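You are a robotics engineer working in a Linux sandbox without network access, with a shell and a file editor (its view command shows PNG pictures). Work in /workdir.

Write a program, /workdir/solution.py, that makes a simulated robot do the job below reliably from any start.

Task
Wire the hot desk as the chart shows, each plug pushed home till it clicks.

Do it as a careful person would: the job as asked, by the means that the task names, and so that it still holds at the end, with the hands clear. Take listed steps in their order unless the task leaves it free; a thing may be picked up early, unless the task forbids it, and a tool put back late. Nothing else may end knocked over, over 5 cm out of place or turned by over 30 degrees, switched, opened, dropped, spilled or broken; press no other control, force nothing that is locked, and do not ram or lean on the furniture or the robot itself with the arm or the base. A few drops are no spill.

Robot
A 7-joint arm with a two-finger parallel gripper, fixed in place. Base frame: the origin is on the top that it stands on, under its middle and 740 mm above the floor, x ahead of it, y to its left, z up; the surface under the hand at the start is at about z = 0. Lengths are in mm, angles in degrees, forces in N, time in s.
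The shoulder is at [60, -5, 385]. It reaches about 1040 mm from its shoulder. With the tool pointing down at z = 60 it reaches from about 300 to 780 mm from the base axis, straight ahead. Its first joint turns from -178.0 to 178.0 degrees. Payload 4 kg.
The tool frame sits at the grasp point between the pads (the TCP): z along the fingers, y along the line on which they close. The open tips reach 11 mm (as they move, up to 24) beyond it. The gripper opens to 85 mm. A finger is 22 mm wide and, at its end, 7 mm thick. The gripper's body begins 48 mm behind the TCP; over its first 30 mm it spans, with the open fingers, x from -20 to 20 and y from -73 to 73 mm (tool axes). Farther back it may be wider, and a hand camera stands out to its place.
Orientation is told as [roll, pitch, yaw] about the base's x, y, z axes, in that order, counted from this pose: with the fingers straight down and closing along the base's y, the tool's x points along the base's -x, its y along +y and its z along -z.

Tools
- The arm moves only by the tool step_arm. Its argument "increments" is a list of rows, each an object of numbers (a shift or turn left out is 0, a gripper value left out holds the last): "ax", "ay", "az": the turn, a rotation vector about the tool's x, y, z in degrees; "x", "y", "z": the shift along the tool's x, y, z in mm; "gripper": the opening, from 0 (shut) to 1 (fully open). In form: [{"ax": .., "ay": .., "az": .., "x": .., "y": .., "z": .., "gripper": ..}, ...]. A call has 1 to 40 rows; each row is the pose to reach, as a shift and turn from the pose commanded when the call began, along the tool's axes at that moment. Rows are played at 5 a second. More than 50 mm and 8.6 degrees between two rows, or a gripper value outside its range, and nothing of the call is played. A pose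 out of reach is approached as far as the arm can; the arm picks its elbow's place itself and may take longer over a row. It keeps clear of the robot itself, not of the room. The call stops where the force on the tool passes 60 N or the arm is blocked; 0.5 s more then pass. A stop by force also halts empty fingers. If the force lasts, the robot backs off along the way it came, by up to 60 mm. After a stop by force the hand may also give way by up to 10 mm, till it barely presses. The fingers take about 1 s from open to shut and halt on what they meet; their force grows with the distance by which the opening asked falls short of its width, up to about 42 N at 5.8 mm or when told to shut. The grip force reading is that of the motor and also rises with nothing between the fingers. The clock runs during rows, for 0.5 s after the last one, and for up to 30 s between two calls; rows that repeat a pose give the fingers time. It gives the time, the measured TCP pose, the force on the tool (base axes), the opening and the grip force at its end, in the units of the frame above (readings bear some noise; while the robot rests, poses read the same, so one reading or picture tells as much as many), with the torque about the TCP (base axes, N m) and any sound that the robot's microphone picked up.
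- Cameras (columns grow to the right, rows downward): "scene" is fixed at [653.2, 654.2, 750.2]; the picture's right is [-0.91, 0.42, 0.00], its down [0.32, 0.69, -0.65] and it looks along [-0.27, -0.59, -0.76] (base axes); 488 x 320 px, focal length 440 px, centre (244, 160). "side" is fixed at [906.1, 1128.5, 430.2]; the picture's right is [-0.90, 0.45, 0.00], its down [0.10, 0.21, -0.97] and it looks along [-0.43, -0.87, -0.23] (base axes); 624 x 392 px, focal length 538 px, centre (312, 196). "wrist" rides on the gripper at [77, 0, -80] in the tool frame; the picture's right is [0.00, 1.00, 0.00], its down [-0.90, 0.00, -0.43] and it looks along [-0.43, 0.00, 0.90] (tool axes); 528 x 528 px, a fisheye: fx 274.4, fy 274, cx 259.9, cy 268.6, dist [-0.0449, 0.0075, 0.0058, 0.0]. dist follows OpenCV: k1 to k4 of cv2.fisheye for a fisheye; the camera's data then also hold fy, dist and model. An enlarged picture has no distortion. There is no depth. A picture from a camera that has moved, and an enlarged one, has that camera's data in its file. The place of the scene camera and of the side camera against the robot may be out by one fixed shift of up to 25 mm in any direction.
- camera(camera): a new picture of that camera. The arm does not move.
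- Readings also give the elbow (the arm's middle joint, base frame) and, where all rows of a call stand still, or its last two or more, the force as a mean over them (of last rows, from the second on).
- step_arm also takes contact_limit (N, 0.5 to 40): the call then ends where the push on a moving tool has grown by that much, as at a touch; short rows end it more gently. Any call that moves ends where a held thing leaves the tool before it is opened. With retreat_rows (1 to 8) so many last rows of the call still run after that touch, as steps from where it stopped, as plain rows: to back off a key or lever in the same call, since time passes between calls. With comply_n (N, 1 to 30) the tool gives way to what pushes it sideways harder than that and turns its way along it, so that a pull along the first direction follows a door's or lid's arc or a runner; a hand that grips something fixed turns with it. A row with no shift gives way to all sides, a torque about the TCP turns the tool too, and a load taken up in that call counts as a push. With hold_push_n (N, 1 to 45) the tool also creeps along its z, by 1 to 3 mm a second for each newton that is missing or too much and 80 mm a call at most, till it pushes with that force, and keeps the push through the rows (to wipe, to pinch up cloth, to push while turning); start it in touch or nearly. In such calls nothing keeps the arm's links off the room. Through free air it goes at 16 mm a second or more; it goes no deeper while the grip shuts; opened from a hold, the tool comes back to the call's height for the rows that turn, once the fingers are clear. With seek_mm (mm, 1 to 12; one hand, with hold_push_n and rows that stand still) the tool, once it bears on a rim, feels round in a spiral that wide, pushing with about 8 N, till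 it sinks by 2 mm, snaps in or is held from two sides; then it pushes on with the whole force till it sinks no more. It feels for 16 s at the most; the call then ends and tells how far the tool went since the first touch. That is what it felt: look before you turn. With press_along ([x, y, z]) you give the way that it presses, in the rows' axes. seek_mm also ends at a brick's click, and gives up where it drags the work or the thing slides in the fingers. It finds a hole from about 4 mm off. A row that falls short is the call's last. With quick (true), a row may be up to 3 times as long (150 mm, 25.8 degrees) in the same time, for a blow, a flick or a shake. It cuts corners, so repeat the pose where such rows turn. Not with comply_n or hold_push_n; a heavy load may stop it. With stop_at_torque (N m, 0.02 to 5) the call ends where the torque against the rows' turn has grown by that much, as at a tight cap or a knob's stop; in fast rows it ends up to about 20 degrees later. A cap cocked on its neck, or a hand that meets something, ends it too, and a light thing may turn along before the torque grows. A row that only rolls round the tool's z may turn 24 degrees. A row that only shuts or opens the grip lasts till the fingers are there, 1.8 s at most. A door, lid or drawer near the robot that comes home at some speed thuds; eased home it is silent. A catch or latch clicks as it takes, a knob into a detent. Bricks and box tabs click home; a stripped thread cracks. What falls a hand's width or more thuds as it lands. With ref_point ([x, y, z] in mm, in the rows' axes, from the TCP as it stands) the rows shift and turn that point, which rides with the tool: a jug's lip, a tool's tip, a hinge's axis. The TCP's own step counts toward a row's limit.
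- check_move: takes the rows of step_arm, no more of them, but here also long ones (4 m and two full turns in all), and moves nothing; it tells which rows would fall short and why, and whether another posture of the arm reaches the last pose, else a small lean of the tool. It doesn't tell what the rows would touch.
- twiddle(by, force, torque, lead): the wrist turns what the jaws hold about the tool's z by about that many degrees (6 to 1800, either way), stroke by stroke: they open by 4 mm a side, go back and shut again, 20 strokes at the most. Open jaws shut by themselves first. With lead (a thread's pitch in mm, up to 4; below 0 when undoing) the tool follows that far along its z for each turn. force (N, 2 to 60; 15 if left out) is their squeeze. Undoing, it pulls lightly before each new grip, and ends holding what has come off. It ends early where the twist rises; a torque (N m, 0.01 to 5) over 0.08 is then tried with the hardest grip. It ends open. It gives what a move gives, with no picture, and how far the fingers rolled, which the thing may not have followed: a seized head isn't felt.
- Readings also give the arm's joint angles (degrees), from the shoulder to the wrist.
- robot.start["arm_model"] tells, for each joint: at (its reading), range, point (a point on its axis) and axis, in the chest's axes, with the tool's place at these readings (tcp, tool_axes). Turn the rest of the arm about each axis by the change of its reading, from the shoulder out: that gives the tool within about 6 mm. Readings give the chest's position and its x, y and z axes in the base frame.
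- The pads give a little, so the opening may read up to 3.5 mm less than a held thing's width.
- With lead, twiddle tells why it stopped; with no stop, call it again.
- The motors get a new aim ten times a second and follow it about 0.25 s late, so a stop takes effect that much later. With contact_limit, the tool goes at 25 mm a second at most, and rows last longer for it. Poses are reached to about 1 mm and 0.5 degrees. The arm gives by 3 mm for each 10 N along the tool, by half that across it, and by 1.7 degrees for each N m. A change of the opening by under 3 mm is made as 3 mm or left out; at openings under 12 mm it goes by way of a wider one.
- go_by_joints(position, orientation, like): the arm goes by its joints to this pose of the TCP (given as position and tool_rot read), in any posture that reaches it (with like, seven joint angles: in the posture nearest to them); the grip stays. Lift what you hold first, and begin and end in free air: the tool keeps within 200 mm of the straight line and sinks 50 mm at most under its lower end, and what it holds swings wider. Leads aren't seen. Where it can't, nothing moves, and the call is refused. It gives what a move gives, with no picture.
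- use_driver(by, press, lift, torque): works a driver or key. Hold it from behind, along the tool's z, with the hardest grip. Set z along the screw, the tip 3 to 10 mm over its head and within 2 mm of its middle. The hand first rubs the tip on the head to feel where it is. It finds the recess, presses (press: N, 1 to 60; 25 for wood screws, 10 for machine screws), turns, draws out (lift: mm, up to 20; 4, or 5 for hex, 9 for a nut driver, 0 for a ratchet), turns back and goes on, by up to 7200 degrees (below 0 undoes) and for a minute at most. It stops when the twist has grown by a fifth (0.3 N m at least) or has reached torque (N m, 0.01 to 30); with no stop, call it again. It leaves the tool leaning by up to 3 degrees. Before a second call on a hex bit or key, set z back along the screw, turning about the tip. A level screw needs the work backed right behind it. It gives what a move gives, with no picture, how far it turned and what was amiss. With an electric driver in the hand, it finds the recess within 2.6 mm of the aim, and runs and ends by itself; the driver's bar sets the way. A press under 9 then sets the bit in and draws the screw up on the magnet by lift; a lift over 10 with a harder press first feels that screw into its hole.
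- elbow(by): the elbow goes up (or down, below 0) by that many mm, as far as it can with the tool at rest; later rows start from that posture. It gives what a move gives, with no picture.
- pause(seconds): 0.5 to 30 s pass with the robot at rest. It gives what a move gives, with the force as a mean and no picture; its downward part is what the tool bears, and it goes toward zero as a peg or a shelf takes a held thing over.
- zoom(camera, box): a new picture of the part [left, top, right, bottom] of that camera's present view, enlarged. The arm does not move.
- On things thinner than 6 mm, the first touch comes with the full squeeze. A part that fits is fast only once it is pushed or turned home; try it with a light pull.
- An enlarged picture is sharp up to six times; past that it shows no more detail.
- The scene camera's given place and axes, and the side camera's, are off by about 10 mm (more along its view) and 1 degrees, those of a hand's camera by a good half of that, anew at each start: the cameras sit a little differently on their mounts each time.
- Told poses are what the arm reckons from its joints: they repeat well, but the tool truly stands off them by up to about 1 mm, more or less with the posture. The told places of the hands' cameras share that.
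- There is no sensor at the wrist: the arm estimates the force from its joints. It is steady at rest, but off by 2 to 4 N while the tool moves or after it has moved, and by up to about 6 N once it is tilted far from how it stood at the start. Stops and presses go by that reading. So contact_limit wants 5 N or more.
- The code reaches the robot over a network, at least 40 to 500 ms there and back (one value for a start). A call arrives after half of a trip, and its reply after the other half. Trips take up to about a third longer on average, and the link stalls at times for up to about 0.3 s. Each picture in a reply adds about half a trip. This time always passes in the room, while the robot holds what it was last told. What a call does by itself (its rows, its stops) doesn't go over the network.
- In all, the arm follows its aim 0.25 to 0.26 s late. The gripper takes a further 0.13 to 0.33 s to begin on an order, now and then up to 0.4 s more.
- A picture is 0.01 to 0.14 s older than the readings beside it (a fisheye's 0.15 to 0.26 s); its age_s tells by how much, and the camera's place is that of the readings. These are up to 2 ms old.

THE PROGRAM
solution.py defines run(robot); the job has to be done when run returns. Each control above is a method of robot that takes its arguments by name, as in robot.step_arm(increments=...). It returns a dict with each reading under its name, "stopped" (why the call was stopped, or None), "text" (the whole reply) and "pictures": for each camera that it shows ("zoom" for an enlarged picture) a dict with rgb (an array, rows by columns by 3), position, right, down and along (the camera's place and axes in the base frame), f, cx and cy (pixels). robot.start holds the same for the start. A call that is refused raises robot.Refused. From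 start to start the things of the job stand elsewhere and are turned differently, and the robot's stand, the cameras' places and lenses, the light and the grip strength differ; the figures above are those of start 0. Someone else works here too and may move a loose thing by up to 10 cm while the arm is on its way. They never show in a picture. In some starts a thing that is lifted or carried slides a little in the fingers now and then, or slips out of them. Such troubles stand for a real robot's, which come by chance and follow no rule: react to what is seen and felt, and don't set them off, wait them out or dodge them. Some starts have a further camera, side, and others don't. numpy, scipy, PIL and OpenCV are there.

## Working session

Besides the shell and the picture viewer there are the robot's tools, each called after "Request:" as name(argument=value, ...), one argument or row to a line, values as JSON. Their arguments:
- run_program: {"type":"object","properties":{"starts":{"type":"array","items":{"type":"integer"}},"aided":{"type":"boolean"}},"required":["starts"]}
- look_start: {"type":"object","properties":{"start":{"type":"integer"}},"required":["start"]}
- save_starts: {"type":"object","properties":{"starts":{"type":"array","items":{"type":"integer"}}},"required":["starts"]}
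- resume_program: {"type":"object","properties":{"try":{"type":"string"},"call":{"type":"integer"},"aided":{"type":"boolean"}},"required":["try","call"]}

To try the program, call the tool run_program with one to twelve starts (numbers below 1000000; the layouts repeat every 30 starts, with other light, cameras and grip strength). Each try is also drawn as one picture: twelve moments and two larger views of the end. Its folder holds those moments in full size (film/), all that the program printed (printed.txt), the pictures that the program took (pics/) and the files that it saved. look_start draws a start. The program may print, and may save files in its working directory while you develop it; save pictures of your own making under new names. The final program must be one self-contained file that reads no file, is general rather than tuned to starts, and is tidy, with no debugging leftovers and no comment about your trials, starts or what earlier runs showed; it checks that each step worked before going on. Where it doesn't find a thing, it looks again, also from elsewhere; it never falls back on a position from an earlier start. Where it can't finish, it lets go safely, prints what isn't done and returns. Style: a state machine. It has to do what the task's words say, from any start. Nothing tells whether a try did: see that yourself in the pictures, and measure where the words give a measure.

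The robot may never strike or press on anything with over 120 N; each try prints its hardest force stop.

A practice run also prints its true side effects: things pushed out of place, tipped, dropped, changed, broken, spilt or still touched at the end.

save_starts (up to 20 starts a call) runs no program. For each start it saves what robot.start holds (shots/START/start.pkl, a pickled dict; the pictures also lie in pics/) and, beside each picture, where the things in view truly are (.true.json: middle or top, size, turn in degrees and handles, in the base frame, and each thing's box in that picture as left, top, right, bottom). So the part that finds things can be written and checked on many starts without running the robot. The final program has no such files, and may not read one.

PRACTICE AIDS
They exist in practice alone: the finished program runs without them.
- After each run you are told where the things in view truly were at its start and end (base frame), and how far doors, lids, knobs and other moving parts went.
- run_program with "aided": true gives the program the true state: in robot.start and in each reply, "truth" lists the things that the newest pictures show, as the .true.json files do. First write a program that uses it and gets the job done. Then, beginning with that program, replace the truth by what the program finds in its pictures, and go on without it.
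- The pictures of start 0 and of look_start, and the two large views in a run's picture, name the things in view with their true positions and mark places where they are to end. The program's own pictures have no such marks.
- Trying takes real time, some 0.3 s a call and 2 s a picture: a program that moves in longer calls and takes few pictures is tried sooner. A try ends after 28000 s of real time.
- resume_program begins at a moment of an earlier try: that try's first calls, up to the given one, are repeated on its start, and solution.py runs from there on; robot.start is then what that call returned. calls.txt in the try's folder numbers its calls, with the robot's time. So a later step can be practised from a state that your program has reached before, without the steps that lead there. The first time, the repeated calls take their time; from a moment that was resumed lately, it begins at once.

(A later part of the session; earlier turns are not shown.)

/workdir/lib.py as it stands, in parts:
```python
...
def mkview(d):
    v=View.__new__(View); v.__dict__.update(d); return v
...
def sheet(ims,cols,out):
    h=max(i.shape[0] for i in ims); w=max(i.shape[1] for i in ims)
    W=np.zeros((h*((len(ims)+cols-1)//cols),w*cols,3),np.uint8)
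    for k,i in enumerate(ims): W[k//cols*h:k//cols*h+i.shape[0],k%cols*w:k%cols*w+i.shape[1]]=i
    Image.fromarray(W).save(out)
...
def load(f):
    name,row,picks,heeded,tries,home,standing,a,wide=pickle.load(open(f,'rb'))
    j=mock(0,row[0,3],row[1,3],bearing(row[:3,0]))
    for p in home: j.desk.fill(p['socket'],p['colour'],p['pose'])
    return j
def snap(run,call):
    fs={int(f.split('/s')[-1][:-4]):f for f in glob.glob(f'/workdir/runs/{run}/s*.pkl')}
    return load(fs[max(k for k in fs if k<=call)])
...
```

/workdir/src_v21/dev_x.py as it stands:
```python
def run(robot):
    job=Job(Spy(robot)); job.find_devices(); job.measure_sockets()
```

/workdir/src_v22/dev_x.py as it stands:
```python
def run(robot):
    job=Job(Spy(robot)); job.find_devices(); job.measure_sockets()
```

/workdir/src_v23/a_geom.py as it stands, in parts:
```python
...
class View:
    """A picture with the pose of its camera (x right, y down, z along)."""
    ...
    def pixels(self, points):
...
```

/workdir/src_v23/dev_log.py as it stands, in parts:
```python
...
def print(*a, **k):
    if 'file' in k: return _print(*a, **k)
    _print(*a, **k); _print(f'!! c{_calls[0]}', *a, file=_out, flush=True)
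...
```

```bash
cd /workdir && cat src/d_plugs.py; cat src/dev_log.py; cat f.sh lg.sh; cat lib.py
```

```text
# ------------------------------------------------------------------ finding the plugs
# A plug's frame sits in the middle of its body: x towards the tip, y across, z through it.

# The mix of red, green and blue that rises most from the surroundings to each colour.
CONTRAST = {"blue": (-1.0, 0.0, 1.0), "yellow": (1.0, 0.0, -1.2),
            "white": (0.33, 0.34, 0.33), "black": (-0.33, -0.34, -0.33)}
HEADINGS = np.arange(0, 360, 7.5)
SPAN = np.arange(-55.0, 55.1, 0.5)
BODY, NOSE, BOOT = range(3)


def likeness_maps(rgb, per_mm, valid):
    """For each colour of lead, how much each pixel of a plan view of the desk is like it."""
    shade = np.log(cv2.GaussianBlur(rgb, (0, 0), 0.5 * per_mm) + 5)
    shade = shade - np.median(shade[valid], axis=0)
    tint = shade[..., 0] - shade[..., 2]
    plain = valid & (np.abs(tint) < 0.25)
    grey = shade.mean(axis=2)
    step = max(1, round(3 * per_mm))
    ground = ndimage.median_filter(np.where(plain, grey, 0)[::step, ::step], 15, mode="reflect")
    grey = grey - cv2.resize(ground, grey.shape[::-1], interpolation=cv2.INTER_LINEAR)

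    def ramp(value, low, high):
        return (np.clip((value - low) / (high - low), 0, 1) * valid).astype(np.float32)

    colourless = 1 - ramp(np.abs(tint), 0.25, 0.5)
    return {"blue": ramp(-tint, 0.3, 0.8), "yellow": ramp(tint, 0.4, 1.0),
            "white": ramp(grey, 0.06, 0.24) * colourless,
            "black": ramp(-grey, 0.4, 0.8) * colourless}


@lru_cache(maxsize=None)
def plug_filters(kind):
    """For each heading, two filters (1 mm pixels): for a plug's body and for what is round it."""
    x, y = np.meshgrid(np.arange(-32, 33), np.arange(-32, 33))
    c, s = np.cos(np.radians(HEADINGS))[:, None], np.sin(np.radians(HEADINGS))[:, None]
    along, across = c * x.ravel() + s * y.ravel(), np.abs(c * y.ravel() - s * x.ravel())
    end, side = kind.body[0] / 2, kind.body[1] / 2

    def zone(back, front, inner, outer):
        depth = np.min([along - back, front - along, across - inner, outer - across], axis=0)
        weights = np.clip(0.5 + depth, 0, 1)
        return (weights / weights.sum(axis=1, keepdims=True)).astype(np.float32).T

    boot, ahead = zone(-end - 15, -end - 1, -1, 2), zone(end + 3, end + 15, -1, side)
    flanks = zone(-end, end, side + 2, side + 5) + zone(-end - 14, -end - 3, 6, side + 3)
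    return zone(-end + 1, end - 1, -1, side - 0.7), 0.3 * (boot - flanks - ahead)


def spot_plugs(likeness, kind):
    """Plug-shaped patches in a 1 mm likeness map: (score, column, row, heading), best first."""
    solid = (cv2.blur(likeness, (9, 9)) > 0.6) & (cv2.blur(likeness, (45, 45)) < 0.5)
    spots = 2 * np.argwhere(solid[::2, ::2])[:4000]
    patches = sliding_window_view(np.pad(likeness, 32), (65, 65))[tuple(spots.T)]
    body, around = (patches.reshape(len(spots), 65 * 65) @ bank for bank in plug_filters(kind))
    scores = 0.7 * body + around
    found = []
    for i in np.argsort(-scores.max(axis=1)):
        (y, x), k = spots[i], scores[i].argmax()
        if scores[i, k] > 0.6 and all(np.hypot(x - X, y - Y) > 18 for _, X, Y, _ in found):
            found.append((scores[i, k], x, y, HEADINGS[k]))
    return found


def spot_cord(likeness):
    """Straight stretches of cord in a 1 mm likeness map: (score, column, row, heading)."""
    x, y = np.meshgrid(np.arange(-20, 21), np.arange(-20, 21))
    headings, scores = HEADINGS[:len(HEADINGS) // 2], []
    for c, s, _ in map(level, headings):
        along, across = np.abs(c * x + s * y), np.abs(c * y - s * x)
        core, flanks = (along < 15) & (across < 1.6), (along < 15) & (np.abs(across - 9) < 4)
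        scores.append(cv2.filter2D(likeness, -1, core / core.sum() - 2 * flanks / flanks.sum()))
    best = np.max(scores, axis=0)
    peaks = np.argwhere((best == ndimage.maximum_filter(best, 21)) & (best > 0.5))
    return [(best[y, x], x, y, headings[np.argmax([score[y, x] for score in scores])])
            for y, x in peaks]


def clutter_round(maps, colour, column, row, heading):
    """How much of the room that the fingers need round a plug is taken by other leads."""
    width = kind_of(colour).body[1]
    spots = lattice(pose((column, row, 0), turn([0, 0, heading])),
                    np.arange(-14.0, 15), np.arange(-width / 2 - 12, width / 2 + 13))
    others = np.max([likeness for name, likeness in maps.items() if name != colour], axis=0)
    return ndimage.map_coordinates(others, [spots[..., 1], spots[..., 0]], order=1).mean()


def free_widths(maps, kind):
    """The free width left and right of a plug: up to any cord, and up to any thick thing.

    The maps cover SPAN by SPAN, in the plug's frame.  Black close beside it is its shadow.
    """
    step = SPAN[1] - SPAN[0]
    side = kind.body[1] / 2
    maps = {**maps, "black": maps["black"] * (np.abs(SPAN) > side + 5)[:, None]}

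    def opened(mm):
        disc = cv2.getStructuringElement(cv2.MORPH_ELLIPSE, (int(mm / step) | 1,) * 2)
        return np.max([cv2.morphologyEx(m, cv2.MORPH_OPEN, disc) for m in maps.values()], axis=0) > 0.6

    def widths(taken, back, front):
        beside = taken[:, (SPAN > back) & (SPAN < front)].any(axis=1)
        return [(sign * SPAN[beside & (sign * SPAN > side + 2)] - side).min(initial=20.0)
                for sign in (1, -1)]

    return widths(opened(2.5), -11, 4), widths(opened(8), -18, 9)


@lru_cache(maxsize=None)
def plug_parts(kind):
    """The body, the nose and the boot, each as balls (middles, radius) whose hull it is."""
    (length, width, thickness), r = kind.body, kind.rounding
    end = length / 2

    def block(xs, y, z):
        return np.array(list(product(xs, (-y, y), (-z, z))))

    def ring(x, radius):
        return [(x, *radius * level(angle)[:2]) for angle in range(0, 360, 15)]

    body = block((r - end, end - r), width / 2 - r, thickness / 2 - r), r
    tip, y, z = end + kind.nose[0], kind.nose[1] / 2, kind.nose[2] / 2
    if y == z:
        nose = np.array(ring(end, y) + ring(tip - kind.chamfer, y))
    else:
        inset = kind.chamfer / 2
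        nose = np.vstack([block((end, tip - kind.chamfer), y, z), block((tip,), y - inset, z - inset)])
    boot = np.array(ring(-end, BOOT_RADII[0]) + ring(-end - BOOT_LENGTH, BOOT_RADII[1]))
    return body, (nose, 0.0), (boot, 0.0)


def outline(view, T, kind):
    """Short stretches of a plug's outline: their middles, normals, radii and parts."""
    parts = plug_parts(kind)
    scale = view.focal[0] / np.linalg.norm(T[:3, 3] - view.eye)
    pixels = [view.pixels(place_in(T, points)).astype(np.float32) for points, _ in parts]
    hulls = [cv2.convexHull(uv, returnPoints=False)[:, 0] for uv in pixels]
    end = kind.body[0] / 2
    from_front = place_in(inverse(T), view.eye)[0] > end
    covers = {BODY: (NOSE, BOOT) if from_front else (BOOT,), NOSE: (BODY,), BOOT: (BODY,)}
    stretches = []

    def add(part, point, normal):
        radius = parts[part][1]
        spot = tuple(map(float, view.pixels(place_in(T, point)) + radius * scale * normal))
        if all(cv2.pointPolygonTest(pixels[k][hulls[k]], spot, True) < -(parts[k][1] + 0.9) * scale
               for k in covers[part]):
            stretches.append((*point, *normal, radius, part))

    for part, ((points, _), uv, hull) in enumerate(zip(parts, pixels, hulls)):
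        sides = uv[np.roll(hull, -1)] - uv[hull]
        normals = unit(sides)[:, ::-1] * [1, -1]
        for k, (a, b) in enumerate(zip(points[hull], points[np.roll(hull, -1)])):
            count = int(np.linalg.norm(sides[k]) / scale / 2.6)
            for t in (np.arange(count) + 0.5) / max(count, 1):
                if part == NOSE and from_front and a[0] == b[0] == end:
                    stretches.append((*a + t * (b - a), *-normals[k], 0.0, BODY))
                elif part != BOOT or a[0] != b[0]:
                    add(part, a + t * (b - a), normals[k])
            if part == BODY and normals[k] @ normals[k - 1] < 0.85:
                for t in (0.1, 0.5, 0.9):
                    add(part, a, unit(t * normals[k] + (1 - t) * normals[k - 1]))
    stretches = np.array(stretches)
    return stretches[:, :3], stretches[:, 3:5], stretches[:, 5], stretches[:, 6].astype(int)


def outline_pixels(view, T, points, normals, radii):
    """Where stretches of the outline show, and the picture's scale there in pixels per mm."""
    points = place_in(T, points)
    scale = view.focal[0] / ((points - view.eye) @ view.pose[:3, 2])
    return view.pixels(points) + (radii * scale)[:, None] * normals, scale


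def find_edges(view, contrast, middles, normals, scale, parts, reach):
    """The likeliest edge across each stretch: how far out it lies (mm), and how strong it is.

    With no contrast given, the plug may be lighter or darker than what is behind it.
    """
    step = 0.1
    out = np.arange(-reach - 0.8, reach + 0.85, step)
    aside = np.linspace(-0.8, 0.8, 7)
    tangents = normals[:, ::-1] * [1, -1]
    offsets = (out[None, :, None, None] * normals[:, None, None]
               + aside[None, None, :, None] * tangents[:, None, None])
    uv = (middles[:, None, None] + scale[:, None, None, None] * offsets - 0.5).astype(np.float32)
    uv = uv.reshape(len(middles), -1, 2)
    rgb = cv2.remap(view.rgb.astype(np.float32), uv[..., 0], uv[..., 1], cv2.INTER_LINEAR,
                    borderMode=cv2.BORDER_REPLICATE)
    rgb = rgb.reshape(len(middles), len(out), len(aside), 3).mean(axis=2)
    slope = -ndimage.gaussian_filter1d(rgb, 2.0, axis=1, order=1) / step
    either = np.abs(slope.mean(axis=2))
    slope = either if contrast is None else np.where(parts[:, None] == NOSE, either, slope @ contrast)
    peak = (slope >= np.roll(slope, 1, axis=1)) & (slope > np.roll(slope, -1, axis=1))
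    merit = slope * (peak & (np.abs(out) <= reach)) * np.exp(-0.7 * (out / reach) ** 2)
    index = np.clip(merit.argmax(axis=1), 1, len(out) - 2)
    a, b, c = (slope[np.arange(len(index)), index + k] for k in (-1, 0, 1))
    fine = np.clip(0.5 * (a - c) / np.minimum(a - 2 * b + c, -1e-6), -1, 1)
    strength = np.where(merit.max(axis=1) > 0, b, 0) / (rgb.mean(axis=(1, 2)) + 10)
    return out[index] + step * fine, np.clip((strength - 0.06) / 0.2, 0, 1)


def resting(T, kind):
    """A plug's pose, let down until it touches the desk."""
    lowest = min(place_in(T, points)[:, 2].min() - radius for points, radius in plug_parts(kind))
    return shifted(T, -lowest * UP)


def fit_plug(views, colour, guess, spread, reach=3.0, mouth=None, on_desk=False):
    """Fit a plug's outline to the edges in pictures: its pose, and the share that fits.

    The spread tells how far the guess may be out, along and about the plug's axes.  The
    pictures may be out by a percent in scale, and all but the last by a small shift.
    A plug in a socket turns about the socket's mouth, and what lies under that is hidden.
    """
    kind = kind_of(colour)
    floor = -np.inf if mouth is None else mouth[2]
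    pivot = pose((0 if mouth is None else place_in(inverse(guess), mouth)[0], 0, 0))
    prior = np.diag(1 / np.square([*spread, 1.0, *[0.3] * (2 * len(views) - 2)]))
    x = np.zeros(len(prior))
    contrast = None if guess[2, 3] > 20 and colour in ("white", "black") else CONTRAST[colour]

    def moved(x):
        T = guess @ pivot @ pose(x[:3], turn(x[3:6])) @ inverse(pivot)
        return resting(T, kind) if on_desk else T

    def shown(x, T, k, stretches):
        points, normals, radii = stretches
        middles, scale = outline_pixels(views[k], T, points * (1 + x[6] / 100), normals, radii)
        return middles + scale[:, None] * np.r_[x, 0, 0][7 + 2 * k:9 + 2 * k], scale

    def misses(x):
        T, result = moved(x), []
        for k, (stretches, found, _) in enumerate(edges):
            middles, scale = shown(x, T, k, stretches)
            result.append(((found - middles) * stretches[1]).sum(axis=1) / scale)
        return np.concatenate(result)

    for width in (reach, reach, reach / 2, 1.0, 0.7, 0.5):
        T, edges = moved(x), []
        for k, view in enumerate(views):
            stretches = outline(view, T, kind)
            above = place_in(T, stretches[0])[:, 2] > floor
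            points, normals, radii, parts = (values[above] for values in stretches)
            middles, scale = shown(x, T, k, (points, normals, radii))
            out, weight = find_edges(view, contrast, middles, normals, scale, parts, width)
            weight = weight * view.shows(place_in(T, points), 8) * np.where(parts == BOOT, 0.5, 1)
            edges.append(((points, normals, radii), middles + (out * scale)[:, None] * normals, weight))
        weights, blur = np.concatenate([edge[-1] for edge in edges]), width / 5
        for _ in range(4):
            miss = misses(x)
            slopes = np.array([(misses(x + d) - miss) / 0.05 for d in 0.05 * np.eye(len(x))]).T
            trust = weights / (1 + (miss / blur) ** 2) / blur ** 2
            x = x - np.linalg.solve(slopes.T * trust @ slopes + prior,
                                    slopes.T * trust @ miss + prior @ x)
    return moved(x), float(np.mean((np.abs(misses(x)) < 0.3) & (weights > 0.15)))


def best_fit(fits, tolerance):
    """The first of the fits that is about as good as the best."""
    best = max(share for _, share in fits)
    return next(fit for fit in fits if fit[1] >= best - tolerance)


def fit_lying(views, colour, guess):
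    """Fit a plug on or near the desk; it may be rolled, and its cord may tilt it or lift it."""
    kind, spread = kind_of(colour), (3, 3, 4, 15, 10, 5)
    guesses = [resting(guess @ pose((along, 0, 0), turn([roll, 0, 0])), kind)
               for roll in (0, 30, -30, 60, -60, 90) for along in (0, -7)]
    guesses += [shifted(guess @ pose(axes=turn([0, 25, 0])), up * UP) for up in (6, 14)]
    T, share = best_fit([fit_plug(views, colour, T, spread, 4.0) for T in guesses], 0.03)
    over_desk = T[2, 3] - resting(T, kind)[2, 3]
    rests = fit_plug(views, colour, T, spread, 3.0, on_desk=True)
    return rests if over_desk < 2 else best_fit([rests, (T, share)], 0.03)


def fit_standing(views, colour, guess, mouth, leans):
    """Fit a plug in a socket; it may have risen, and may lean by about one of these angles."""
    upright = frame(mouth, -UP, guess[:3, 2])
    height = np.linalg.norm(guess[:3, 3] - mouth)
    tilts = {(0, *tilt) for lean in leans for tilt in ((lean, 0), (0, lean))}
    guesses = [upright @ pose(axes=turn(tilt)) @ pose((-height - up, 0, 0))
               for tilt in sorted(tilts, key=np.linalg.norm) for up in (0, 3, 6)]
    spread = (3, 0.6, 0.4, 30 if PORTS[CHART[colour][0]].kind == "barrel" else 4, 3, 3)
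    return best_fit([fit_plug(views, colour, T, spread, 2.5, mouth) for T in guesses], 0.06)


def held_rolls(kind, hold, opening):
    """How a held plug may have rolled to keep the fingers so far apart: (angle, its spread)."""
    width, thickness = kind.body[1:]
    corner = bearing((width, thickness))
    slack = np.degrees(np.arccos(min(1, opening / np.hypot(width, thickness))))
    states = [(angle, 0.5) for angle, size in ((0, width), (90, thickness))
              if abs(opening - size) < 0.9]
    states += [(angle, 6) for angle in (corner - slack, corner + slack) if 5 < angle < 85]
    rolls = {(wrap(bearing(hold[1, 1:3]) - sign * angle - half).round(3), spread)
             for angle, spread in states for sign in (1, -1) for half in (0, 180)}
    rolls = sorted(rolls, key=lambda roll: abs(roll[0]))
    return [roll for roll in rolls if abs(roll[0]) < abs(rolls[0][0]) + 40]


def fit_held(view, colour, hold, opening):
    """How far a held plug has slid along and rolled about its axis, and the share that fits."""
    expected = view.hand @ hold
    fits = []
    for roll, spread in held_rolls(kind_of(colour), hold, opening) or [(0, 0.5)]:
        for slid in sorted(range(-18, 19, 3), key=abs):
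            guess = expected @ pose((slid, 0, 0), turn([roll, 0, 0]))
            T, share = fit_plug([view], colour, guess, (3, 0.6, 0.6, spread, 4, 3), 2.0)
            change = inverse(expected) @ T
            fits.append(((change[0, 3], bearing(change[1:3, 1])), share))
    (slid, roll), share = best_fit(fits, 0.12)
    return slid, roll, share




import pickle, time
np.set_printoptions(precision=2, suppress=True, linewidth=200)
_n = [0]
def dump(tag, views, colour, *poses):
    _n[0] += 1
    pickle.dump((tag, [v.__dict__ for v in views], colour, poses), open(f'd{_n[0]:03d}_{tag}.pkl', 'wb'))
_out = open('log.txt', 'w')
_calls = [0]
def log(*a):
    print(f'[{time.process_time():.0f} c{_calls[0]}]', *a, file=_out, flush=True)
_print = print
def print(*a, **k):
    if 'file' in k: return _print(*a, **k)
    _print(*a, **k); _print(f'!! c{_calls[0]}', *a, file=_out, flush=True)
_truth = [[]]
class Spy:
    def __init__(s, robot): s._r = robot; s.start = robot.start; s.Refused = robot.Refused
    def __getattr__(s, name):
        def call(**k):
            _calls[0] += 1
            r = getattr(s._r, name)(**k)
            if name == 'zoom': _truth[0] = r.get('truth') or []
            if r.get('heard') and 'snap' not in str(r['heard']): log('   heard', r['heard'], name)
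            if r.get('stopped') and (name != 'step_arm' or not ('contact_limit' in k or 'seek_mm' in k) or '60' in str(r['stopped'])): log('   stopped', name, str(r['stopped'])[:110], r.get('force'))
            return r
        return call
def true_hold(T, colour):
    k = kind_of(colour); c = place_in(T, ((k.nose[0] - 10) / 2, 0, 0))
    ts = [t for t in _truth[0] if t['name'] == colour + ' plug']
    if not ts: return ''
    t = min(ts, key=lambda t: np.linalg.norm(c - t['centre']))
    return f"TRUE {((np.array(t['centre']) - c) @ T[:3, :3]).round(1)} tilt {t['tilt']} exp {np.degrees(np.arccos(-T[2, 0])):.0f}"
import traceback
def trace(e):
    if not isinstance(e, Setback): log(''.join(traceback.format_exception(e))[-900:])
def plain(p): return dict(p.__dict__, kind=None)
def snapshot(job, state):
    log('>', state.__name__)
    if state.__name__ in ('survey', 'verify') and job.desk:
        d = job.desk
        arm = {k: v for k, v in job.arm.__dict__.items() if k not in ('robot', 'room', 'wide')}
        pickle.dump((state.__name__, job.row, job.picks, job.heeded, d.tries, [plain(p) for p in d.home.values()], [plain(p) for p in d.standing.values()], arm, job.arm.wide.__dict__), open(f's{_calls[0]}.pkl', 'wb'))
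RESUME = None
def tweak(job): pass
def run(robot):
    if not RESUME:
        return Job(Spy(robot)).run()
    name, row, picks, heeded, tries, home, standing, a, wide = pickle.load(open(RESUME, 'rb'))
    _calls[0] = int(RESUME.split('/s')[-1][:-4])
    spy = Spy(robot)
    w = View.__new__(View); w.__dict__.update(wide)
    class Stub: start = {'pictures': {'wrist': dict(rgb=w.rgb, right=[1, 0, 0], down=[0, 1, 0], along=[0, 0, 1], position=[0, 0, 0], f=1, cx=0, cy=0)}, 'position': [0, 0, 0], 'tool_rot': [0, 0, 0], 'joint angles': [0] * 7, 'gripper_width': 0, 'force': [0, 0, 0], 'stopped': None}
    job = Job(Stub); job.arm.__dict__.update(a); job.arm.wide = w; job.arm.robot = spy
    job.row, job.picks, job.heeded = row, picks, heeded
    job.room.furnish(row); job.desk = Desk(job.room, row); job.desk.tries = tries
    for p in home: job.desk.fill(p['socket'], p['colour'], p['pose'])
    for p in standing: job.desk.standing[p['socket']] = Plug(p['colour'], p['pose'], p['socket'])
    job.find_devices = getattr(job, name)
    tweak(job)
    job.run()
f () 
{ 
    ./lg.sh $1 120 "$X" | uniq -f2 | sed -E 's/ inspect / /; s/ \[-?[0-9.]+ -?[0-9.]+\] $//; s/no plan (direct|detour)_plan/no \1/; s/\.[0-9]( |\])/\1/g' | awk '/ plan /{sub(/^c[0-9]+ plan/,""); sub(/\[.*/,""); printf " ->%s", $0; next} {printf "\n%s", $0}'
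}
X='seen|spot|eased|> |last look|hold 1[0-9.]+ 0.[5-9][0-9]* -?0.[0-9] -?[01] |shut|follow|light [a-z]+ [A-Z]|parked|firm|push |dragged|withdraw off'
#!/bin/bash
grep -v -E 'spot|\] >|\] cal|\] row|last look' /workdir/runs/$1/log.txt | grep -v -E "${3:-XXX}" | sed -E 's/^\[[0-9]+ (c[0-9]+)\] +/\1 /; s/:? it sank and bears again.*/ ok/; s/  +/ /g; s/\[ /[/g; s/ \]/]/g; s/\[\[20.0, 20.0\], \[20.0, 20.0\]\]//; s/([0-9]\.[0-9])[0-9]+/\1/g; s/\. / /g; s/ None$//; s/ tilt.*//' | cut -c1-${2:-130}
import glob,pickle,sys,json,time
src=''.join(open(f).read() for f in sorted(glob.glob('/workdir/src/[a-z]_*.py')))
exec(compile(src,'ALL','exec'))
from PIL import Image
np.set_printoptions(precision=2,suppress=True,linewidth=200)
def mkview(d):
    v=View.__new__(View); v.__dict__.update(d); return v
def draw(view,T,colour,size=None):
    im=np.clip(view.rgb*(110/np.median(view.rgb)),0,255).astype(np.uint8); im=cv2.resize(im,None,fx=2,fy=2,interpolation=cv2.INTER_CUBIC)
    p,n,r,parts=outline(view,T,kind_of(colour)); m,s=outline_pixels(view,T,p,n,r)
    out,w=find_edges(view,None if T[2,3]>20 and colour in ('white','black') else CONTRAST[colour],m,n,s,parts,0.5)
    for a,b,c,o,ww in zip(m,n,s,out,w):
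        t=b[::-1]*[1,-1]*c*0.6
        cv2.line(im,tuple(np.round((2*(a-t)-.5)*16).astype(int)),tuple(np.round((2*(a+t)-.5)*16).astype(int)),(0,255,0) if abs(o)<.3 and ww>.15 else (255,0,0),1,cv2.LINE_AA,4)
    c=2*view.pixels(T[:3,3]+T[:3,0]*2); h=int(min(2*s.mean()*30,520))
    c=np.clip(c,h,im.shape[0]-h).astype(int)
    return cv2.resize(im[c[1]-h:c[1]+h,c[0]-h:c[0]+h],(size or 400,)*2,interpolation=cv2.INTER_AREA)
def sheet(ims,cols,out):
    h=max(i.shape[0] for i in ims); w=max(i.shape[1] for i in ims)
    W=np.zeros((h*((len(ims)+cols-1)//cols),w*cols,3),np.uint8)
    for k,i in enumerate(ims): W[k//cols*h:k//cols*h+i.shape[0],k%cols*w:k%cols*w+i.shape[1]]=i
    Image.fromarray(W).save(out)
def log(*a): print(*a)
def dump(*a): pass
class FakeRobot:
    class Refused(Exception): pass
    def __init__(s,st): s.start=pickle.load(open(f'/workdir/shots/{st}/start.pkl','rb'))
def mock(st,x,y,b):
    j=Job(FakeRobot(st)); j.row=frame((x,y,0),level(b),UP); j.room.furnish(j.row); j.desk=Desk(j.room,j.row)
    j.desk.maps={c:np.zeros((len(DESK_ACROSS),len(DESK_ALONG)),np.float32) for c in CHART}
    return j
def why(room,T,opening,desk=False):
    balls=hand_balls(opening); P=place_in(T,balls[:,:3]); out=[]
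    for n,(A,m,h) in room.boxes.items():
        b=np.abs((P-m)@A)-h; d=np.linalg.norm(np.maximum(b,0),axis=1)+np.minimum(b.max(axis=1),0)-balls[:,3]
        out.append((round(d.min(),1),n,balls[d.argmin()].round().tolist()))
    return min(out)
def truth_plugs(st):
    T={}
    for f in glob.glob(f'/workdir/shots/{st}/pics/*.true.json'):
        for t in json.load(open(f))['things']:
            if 'plug' in t['name']: T[tuple(t['centre'])]=t
    return [Plug(t['name'].split()[0],frame(t['centre'],level(t['yaw']+90),UP)) for t in T.values()]
def load(f):
    name,row,picks,heeded,tries,home,standing,a,wide=pickle.load(open(f,'rb'))
    j=mock(0,row[0,3],row[1,3],bearing(row[:3,0]))
    for p in home: j.desk.fill(p['socket'],p['colour'],p['pose'])
    return j
def snap(run,call):
    fs={int(f.split('/s')[-1][:-4]):f for f in glob.glob(f'/workdir/runs/{run}/s*.pkl')}
    return load(fs[max(k for k in fs if k<=call)])
def lay(j,c,x,y,h,roll=0):
    return Plug(c,resting(j.row@pose((x,y,6),turn([0,0,h])@turn([roll,0,0])),kind_of(c)))
def diag(d,p,step=2):
    import collections
    gr=d.grasps(p,False); print(' grasps',[round(float(np.degrees(np.arccos(-g.tool[2,2])))) for g,_ in gr])
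    for goal in d.goals(p)[:1]:
      for grasp,way_in in gr[::step]:
        hold=held_pose(p.pose,grasp.tool); lead_in=way_in+chain([grasp.tool,p.lifted(grasp.tool)])
        opening=np.abs(hold[1,:3])@p.kind.body+RELEASE; to_tool=inverse(hold); room=d.room
        for end in d.ends(goal,p.kind,hold)[:2]:
            above=pose((*end[:2,3],CARRY_HEIGHT),end[:3,:3]); descent=[T@to_tool for T in between(above,end,30,10)]
            seated=shifted(descent[-1],-15*UP); tz=d.in_row(seated)[:3,2].round(1)
            if tz[1]<-.3: continue
            if room.hand_clearance(seated,opening,False)<-6 or body_height(seated)<14: print('  ',tz,'seat'); continue
            if room.hand_clearance(descent,opening,False).min()<0: print('  ',tz,'descent clr'); continue
            c,q=joint_path(descent,room)
            if q is None: print('  ',tz,'descent ik'); continue
            c0,q0=joint_path(lead_in,room); r=collections.Counter(); start=lead_in[-1]@hold
            if q0 is None: print('  ',tz,'lead in'); continue
            for pen,plugs in carry_ways(start,above,hold[1,:3],[-o*room.row[:3,1] for o in (130,60,210)]):
                an=d.anchor(p.colour)
                if an is not None:
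                    taut=np.linalg.norm([T[:3,3]-an for T in [start]+plugs],axis=1)
                    if taut.max()>max(CORD_REACH,taut[0]+10): r['taut']+=1; continue
                tools=[T@to_tool for T in plugs]; free=room.hand_clearance(tools,16.)
                if np.any(free<np.minimum(6+5*np.arange(len(tools)),18)): r['free']+=1; continue
                if any(not np.isfinite(postures(T,room)[1]).any() for T in tools): r['ik']+=1; continue
                r['ok' if joint_path(lead_in+tools+descent,room)[1] is not None else 'cont' if joint_path(tools,room)[1] is None else 'join']+=1
            print('  ',tz,dict(r),q0[-1].round(),q[0].round())
```

```bash
cd /workdir && cp -r src src_v24 && cat t28.py t27.py src/dev_x.py && python3 - <<'E'
import json,glob
for st in (0,1):
    for f in sorted(glob.glob(f'/workdir/shots/{st}/pics/*scene*.true.json'))[:1]:
        for t in json.load(open(f))['things']:
            if 'plug' not in t['name']: print(st,{k:v for k,v in t.items() if k!='box'})
E
```

```text
from lib import *
j=snap('034_start206',275); d=j.desk
for x,y,h in ((242,-172,-151),(234,-126,176),(260,-115,173)):
    p=lay(j,'yellow',x,y,h); print(x,y,h); diag(d,p,1)
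    g=next(d.better_places(p),None); print('  ->',d.in_row(g.poses[0])[:2,3].round(),round(bearing(d.in_row(g.poses[0])[:3,0])))
for way in range(-155,-80,13):
    print(way,[''.join('.#'[bool(d.direct_plan(lay(j,'yellow',502+r*level(way)[0],r*level(way)[1],way+b)))] for b in (-37,-25,-12,0,12,25,37)) for r in (230,290)])
from lib import *
import re
for r in ('028_start150','028_start159','028_start163','028_start164','028_start166','028_start165'):
    f=sorted(glob.glob(f'runs/{r}/s*.pkl'),key=lambda s:int(s.split('/s')[-1][:-4]))[0]
    row=pickle.load(open(f,'rb'))[1]; j=mock(0,row[0,3],row[1,3],bearing(row[:3,0])); d=j.desk
    for l in open(f'runs/{r}/log.txt'):
        m=re.search(r'spot (\w+) \[\s*(-?\d+)\.\s+(-?\d+)\.\s*\] (-?\d+)',l)
        if m: d.loose.append(Plug(m[1],j.row@pose((int(m[2]),int(m[3]),7),turn([0,0,int(m[4])]))))
        if '> choose' in l: break
    print(r,[(p.colour[:3],*d.in_row(p.pose)[:2,3].round().astype(int).tolist(),round(float(d.difficulty(p)),1),d.goals(p)[0].socket) for p in sorted(d.loose,key=d.difficulty)[:4]])
    print('   ',j.choose().__name__,j.plug.colour,d.in_row(j.plug.pose)[:2,3].round(),j.plan and j.plan.goal and j.plan.goal[1:])
def snapshot(job, state): log(">", state.__name__)
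_film = []
def film(job):
    r = job.arm.robot._r; ims = []
    for cam in ('scene', 'side'):
        if cam in r.start['pictures']:
            v = View(r.start['pictures'][cam]); c = place_in(job.row, (380, -50, 130))
            h = v.focal[0] * 270 / np.linalg.norm(c - v.eye); s = np.array(v.rgb.shape[1::-1])
            h = min(h, s[1] / 2 - 2); m = np.clip(v.pixels(c), h + 1, s - h - 1)
            ims.append(cv2.resize(r.zoom(camera=cam, box=[*map(float, m - h), *map(float, m + h)])['pictures']['zoom']['rgb'], (450, 450)))
    cv2.imwrite(f'f{len(_film):02d}_c{_calls[0]}.png', np.vstack(ims)[..., ::-1]); _film.append(1)
def run(robot):
    job = Job(Spy(robot)); on = [0]
    go, move = job.arm.go, job.arm.move
    def g(*a, **k):
        r = go(*a, **k)
        if on[0]: film(job)
        if on[0] and len(job.desk.home): on[0] += 1
        if on[0] > 3: raise SystemExit
        return r
    def m(*a, **k):
        r = move(*a, **k)
        if on[0] and job.desk.home: film(job)
        return r
    job.arm.go, job.arm.move = g, m
    park = job.park
    def p():
        on[0] = 1; film(job); return park()
    job.park = p
    try: job.run()
    except SystemExit: pass
0 {'name': 'blue lead', 'centre': [346.0, 177.0, 4.0], 'corners': [[449.0, 322.0, 7.0], [244.0, 32.0, 7.0], [244.0, 32.0, 7.0], [449.0, 322.0, 7.0]], 'top_z': 7.0}
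0 {'name': 'white lead', 'centre': [369.0, 186.0, 2.0], 'corners': [[217.0, 96.0, 5.0], [217.0, 96.0, 5.0], [523.0, 274.0, 5.0], [523.0, 274.0, 5.0]], 'top_z': 5.0}
0 {'name': 'yellow lead', 'centre': [311.0, -13.0, 3.0], 'corners': [[404.0, 141.0, 7.0], [218.0, -168.0, 7.0], [218.0, -168.0, 7.0], [404.0, 141.0, 7.0]], 'top_z': 7.0}
0 {'name': 'black lead', 'centre': [469.0, 100.0, 3.0], 'corners': [[584.0, 238.0, 6.0], [353.0, -38.0, 6.0], [353.0, -38.0, 6.0], [584.0, 238.0, 6.0]], 'top_z': 6.0}
0 {'name': 'wiring chart', 'centre': [678.0, -80.0, 140.0], 'size': [420.0, 155.0, 279.0], 'yaw': -137.0, 'tilt': 0, 'foot_top_z': [0.0, 279.0]}
0 {'name': 'thumb nut', 'centre': [728.0, 424.0, 7.0], 'size': [26.0, 26.0, 13.0], 'yaw': 45.0, 'tilt': 0, 'foot_top_z': [0.0, 13.0]}
0 {'name': 'corner brush', 'centre': [677.0, 476.0, 11.0], 'size': [46.0, 46.0, 22.0], 'yaw': 45.0, 'tilt': 0, 'foot_top_z': [0.0, 22.0]}
1 {'name': 'blue lead', 'centre': [496.0, 217.0, 3.0], 'corners': [[672.0, 182.0, 7.0], [672.0, 182.0, 7.0], [319.0, 251.0, 7.0], [319.0, 251.0, 7.0]], 'top_z': 7.0}
1 {'name': 'white lead', 'centre': [464.0, 267.0, 2.0], 'corners': [[641.0, 232.0, 5.0], [641.0, 232.0, 5.0], [287.0, 301.0, 5.0], [287.0, 301.0, 5.0]], 'top_z': 5.0}
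1 {'name': 'yellow lead', 'centre': [718.0, 301.0, 3.0], 'corners': [[541.0, 268.0, 7.0], [894.0, 335.0, 7.0], [894.0, 335.0, 7.0], [541.0, 268.0, 7.0]], 'top_z': 7.0}
1 {'name': 'black lead', 'centre': [585.0, 313.0, 3.0], 'corners': [[765.0, 303.0, 8.0], [765.0, 303.0, 8.0], [405.0, 321.0, 6.0], [405.0, 321.0, 6.0]], 'top_z': 8.0}
1 {'name': 'axle plate', 'centre': [95.0, 350.0, 14.0], 'size': [58.0, 188.0, 7.0], 'yaw': 90.0, 'tilt': 0, 'foot_top_z': [10.0, 17.0]}
1 {'name': 'plate rest', 'centre': [95.0, 395.0, 5.0], 'size': [54.0, 160.0, 10.0], 'yaw': 0.0, 'tilt': 0, 'foot_top_z': [0.0, 10.0]}
1 {'name': 'thumb nut', 'centre': [135.0, 265.0, 7.0], 'size': [26.0, 26.0, 13.0], 'yaw': 180.0, 'tilt': 0, 'foot_top_z': [0.0, 13.0]}
1 {'name': 'axle plate', 'centre': [95.0, 440.0, 14.0], 'size': [58.0, 188.0, 7.0], 'yaw': 90.0, 'tilt': 0, 'foot_top_z': [10.0, 17.0]}
```

```bash
cd /workdir && grep -B6 "met something" runs/034_start20[36]/log.txt | grep -E "inspect |met something|plan " | grep -v '> ' | cut -c1-190 | head -30; grep -h -i -E "panel|dock" runs/034_start206/printed.txt | head -5; ls runs/034_start206 | head -20; python3 - <<'E'
import json,glob
S=set()
for f in sorted(glob.glob(f'/workdir/shots/*/pics/*.true.json')):
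    for t in json.load(open(f))['things']:
        if any(k in t['name'] for k in ('panel','dock','phone','light')): S.add((t['name'],str(t.get('size'))))
print(S)
E
```

```text
runs/034_start203/log.txt-[12 c84]   inspect black  0.94 [180.47 -61.72   5.99] 173 [-0.85  1.24] [[20.0, 20.0], [20.0, 20.0]]
runs/034_start203/log.txt-[12 c84]   plan ('dock POWER', True) [-0.56  0.07 -0.83]
runs/034_start203/log.txt:!! c95 take: the fingers met something beside the black plug
runs/034_start203/log.txt-[48 c337]   inspect black  0.91 [180.32 -61.36   6.03] 173 [-0.92  1.64] [[20.0, 20.0], [20.0, 20.0]]
runs/034_start203/log.txt-[48 c337]   plan ('dock POWER', True) [-0.56  0.07 -0.83]
runs/034_start203/log.txt:!! c348 take: the fingers met something beside the black plug
runs/034_start203/log.txt-[142 c1095]   no plan direct_plan yellow [202. -36.] 158
runs/034_start203/log.txt-[145 c1107]   inspect yellow  0.78 [205.35 -40.77  20.71] 147 [-43.33  -9.09] [[5.5, 5.5], [20.0, 20.0]]
runs/034_start203/log.txt-[145 c1107]   plan ('panel PHONE', True) [-0.12  0.2  -0.97]
runs/034_start203/log.txt:!! c1120 take: the fingers met something beside the yellow plug
runs/034_start203/log.txt-[179 c1417]   no plan detour_plan blue [-102.  -54.] -90
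runs/034_start203/log.txt-[182 c1424]   inspect blue dock DATA 0.91 [121.3   -0.18  45.56] 163 [-85.65  -4.15] [[20.0, 20.0], [20.0, 20.0]]
runs/034_start203/log.txt-[182 c1424]   plan HOIST [-0.07  0.52 -0.85]
runs/034_start203/log.txt:!! c1435 take: the fingers met something beside the blue plug
runs/034_start206/log.txt-[74 c414]   no plan direct_plan yellow [208. -44.] 158
runs/034_start206/log.txt-[77 c425]   inspect yellow  0.96 [208.59 -44.87   6.15] 161 [-0.94  0.26] [[20.0, 13.5], [20.0, 20.0]]
runs/034_start206/log.txt-[78 c425]   plan (None, False) [ 0.1  -0.03 -0.99]
runs/034_start206/log.txt:!! c439 take: the fingers met something beside the yellow plug
runs/034_start206/log.txt-[79 c449]   no plan direct_plan yellow [210. -46.] 158
runs/034_start206/log.txt-[82 c458]   inspect yellow  0.93 [208.58 -44.99   6.1 ] 161 [-0.65 -0.26] [[20.0, 14.5], [20.0, 20.0]]
runs/034_start206/log.txt-[83 c458]   plan (None, False) [ 0.09 -0.03 -1.  ]
runs/034_start206/log.txt:!! c471 take: the fingers met something beside the yellow plug
Not done: yellow lead at panel PHONE, yellow lead at phone LINE
calls.txt
d001_inspect.pkl
d002_last.pkl
d003_hold.pkl
d004_hold.pkl
d005_inspect.pkl
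d006_inspect.pkl
d007_last.pkl
d008_hold.pkl
d009_hold.pkl
d010_inspect.pkl
d011_last.pkl
d012_hold.pkl
d013_hold.pkl
d014_inspect.pkl
d015_last.pkl
d016_before.pkl
d017_after.pkl
d018_hold.pkl
d019_inspect.pkl
set()
```

```bash
cd /workdir && cat dn.py | head -20; cat > t30.py <<'E'
from lib import *
import subprocess
ims=[]
for run,call in (('034_start203',84),('034_start206',425)):
    j=snap(run,call)
    f=subprocess.check_output(['python3','dn.py',run,str(call)]).decode().split()[0]
    tag,views,colour,poses=pickle.load(open(f,'rb'))
    for v in views:
        v=mkview(v); im=np.clip(v.rgb*(110/np.median(v.rgb)),0,255).astype(np.uint8).copy()
        for n in ('dock','panel'):
            A,m,h=j.room.boxes[n]
            S=np.array(list(product((-1,1),repeat=3))); P=v.pixels(m+(S*h)@A.T)
            for a in range(8):
                for b in range(a):
                    if np.abs(S[a]-S[b]).sum()==2: cv2.line(im,tuple(P[a].astype(int)),tuple(P[b].astype(int)),(255,0,0),1)
        ims.append(cv2.resize(im,(480,480)))
sheet(ims,4,'v/c.png')
E
python3 t30.py
```

```text
import sys,re,glob
# dn.py RUN call... : dump files of the log lines with these call numbers
r='runs/'+sys.argv[1]; fs=sorted(glob.glob(r+'/d[0-9]*.pkl')); n=0; out=[]
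for line in open(r+'/log.txt'):
    m=re.search(r'c(\d+)\]   (inspect|last look|hold|seen|shut) ',line)
    if m:
        k=2 if m[2]=='shut' else 1
        if m[1] in sys.argv[2:]: out+=fs[n:n+k]
        n+=k
print(*out)
```

View /workdir/v/c.png

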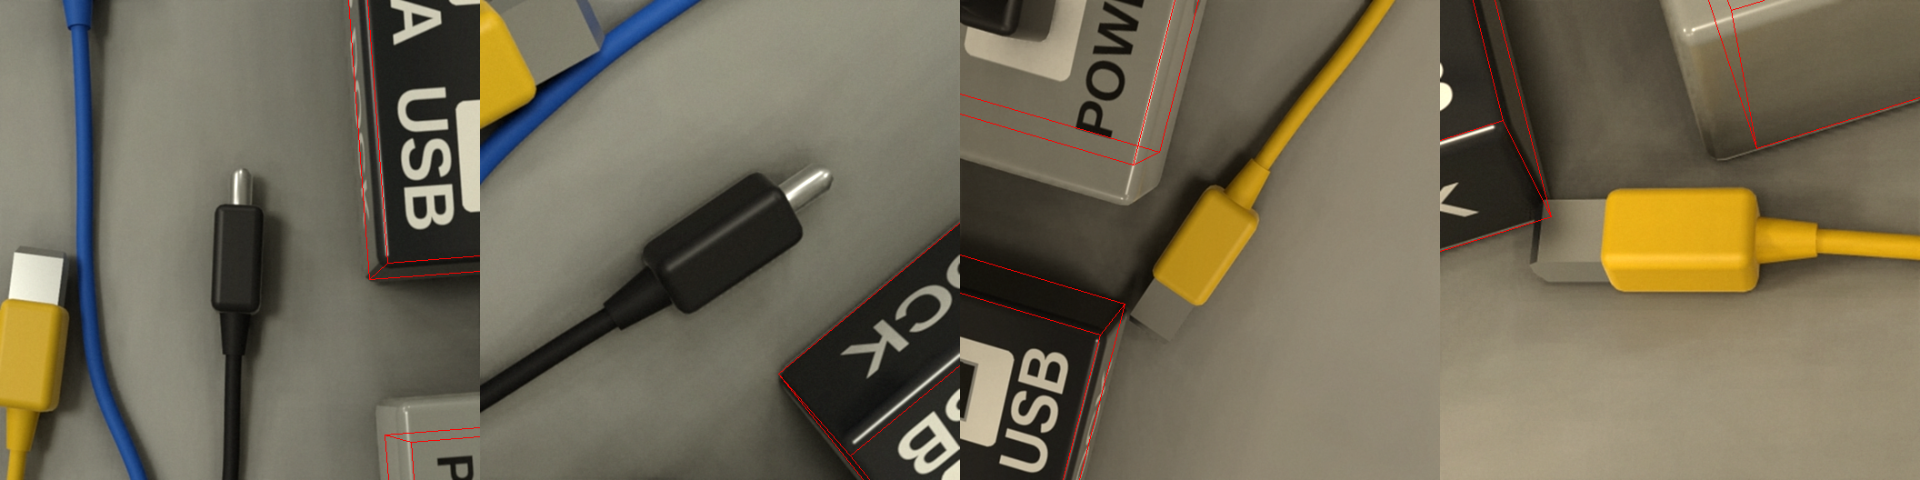

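```bash
cd /workdir && ls runs/034_start206/pics | head -40; cat runs/034_start206/pics/$(ls runs/034_start206/pics | grep json | sed -n 8p) | head -c 700; grep -n "drift" runs/034_start206/log.txt
```

```text
000_scene.json
000_scene.png
000_side.json
000_side.png
000_wrist.json
000_wrist.png
007_zoom.json
007_zoom.png
009_zoom.json
009_zoom.png
012_zoom.json
012_zoom.png
013_zoom.json
013_zoom.png
018_zoom.json
018_zoom.png
019_zoom.json
019_zoom.png
024_zoom.json
024_zoom.png
025_zoom.json
025_zoom.png
032_zoom.json
032_zoom.png
033_zoom.json
033_zoom.png
039_zoom.json
039_zoom.png
040_zoom.json
040_zoom.png
048_zoom.json
048_zoom.png
049_zoom.json
049_zoom.png
057_zoom.json
057_zoom.png
058_zoom.json
058_zoom.png
059_zoom.json
059_zoom.png
{"position": [539.6, 0.7, 519.6], "right": [-0.8661, -0.4998, 0.0045], "down": [-0.4675, 0.8132, 0.3466], "along": [-0.1769, 0.2981, -0.938], "f": 226.6, "cx": 485.6, "cy": 485.6, "age_s": 0.207}6:[8 c59] drift [-0.66  0.49  0.33] looks 7 n 37 9 miss 0.05 0.14 row [671.4  268.02   0.54] -135.12
```

```bash
cd /workdir && cat > t31.py <<'E'
from lib import *
run='034_start206'
j=snap(run,70); ims=[]
for n in ('012','013','018','019','024','025','032','033'):
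    d=json.load(open(f'runs/{run}/pics/{n}_zoom.json')); d['rgb']=np.array(Image.open(f'runs/{run}/pics/{n}_zoom.png').convert('RGB'))
    v=View(d); im=np.clip(v.rgb*(110/np.median(v.rgb)),0,255).astype(np.uint8).copy()
    for name,(A,m,h) in j.room.boxes.items():
        if not any(k in name for k in ('light','dock','panel','lid','phone','handset')): continue
        S=np.array(list(product((-1,1),repeat=3))); P=v.pixels(m+(S*h)@A.T)
        for a in range(8):
            for b in range(a):
                if np.abs(S[a]-S[b]).sum()==2: cv2.line(im,tuple(np.clip(P[a],-9999,9999).astype(int)),tuple(np.clip(P[b],-9999,9999).astype(int)),(255,0,0),2)
    ims.append(cv2.resize(im,(480,480),interpolation=cv2.INTER_AREA))
sheet(ims,4,'v/c.png')
E
python3 t31.py
```

```text
(no output)
```

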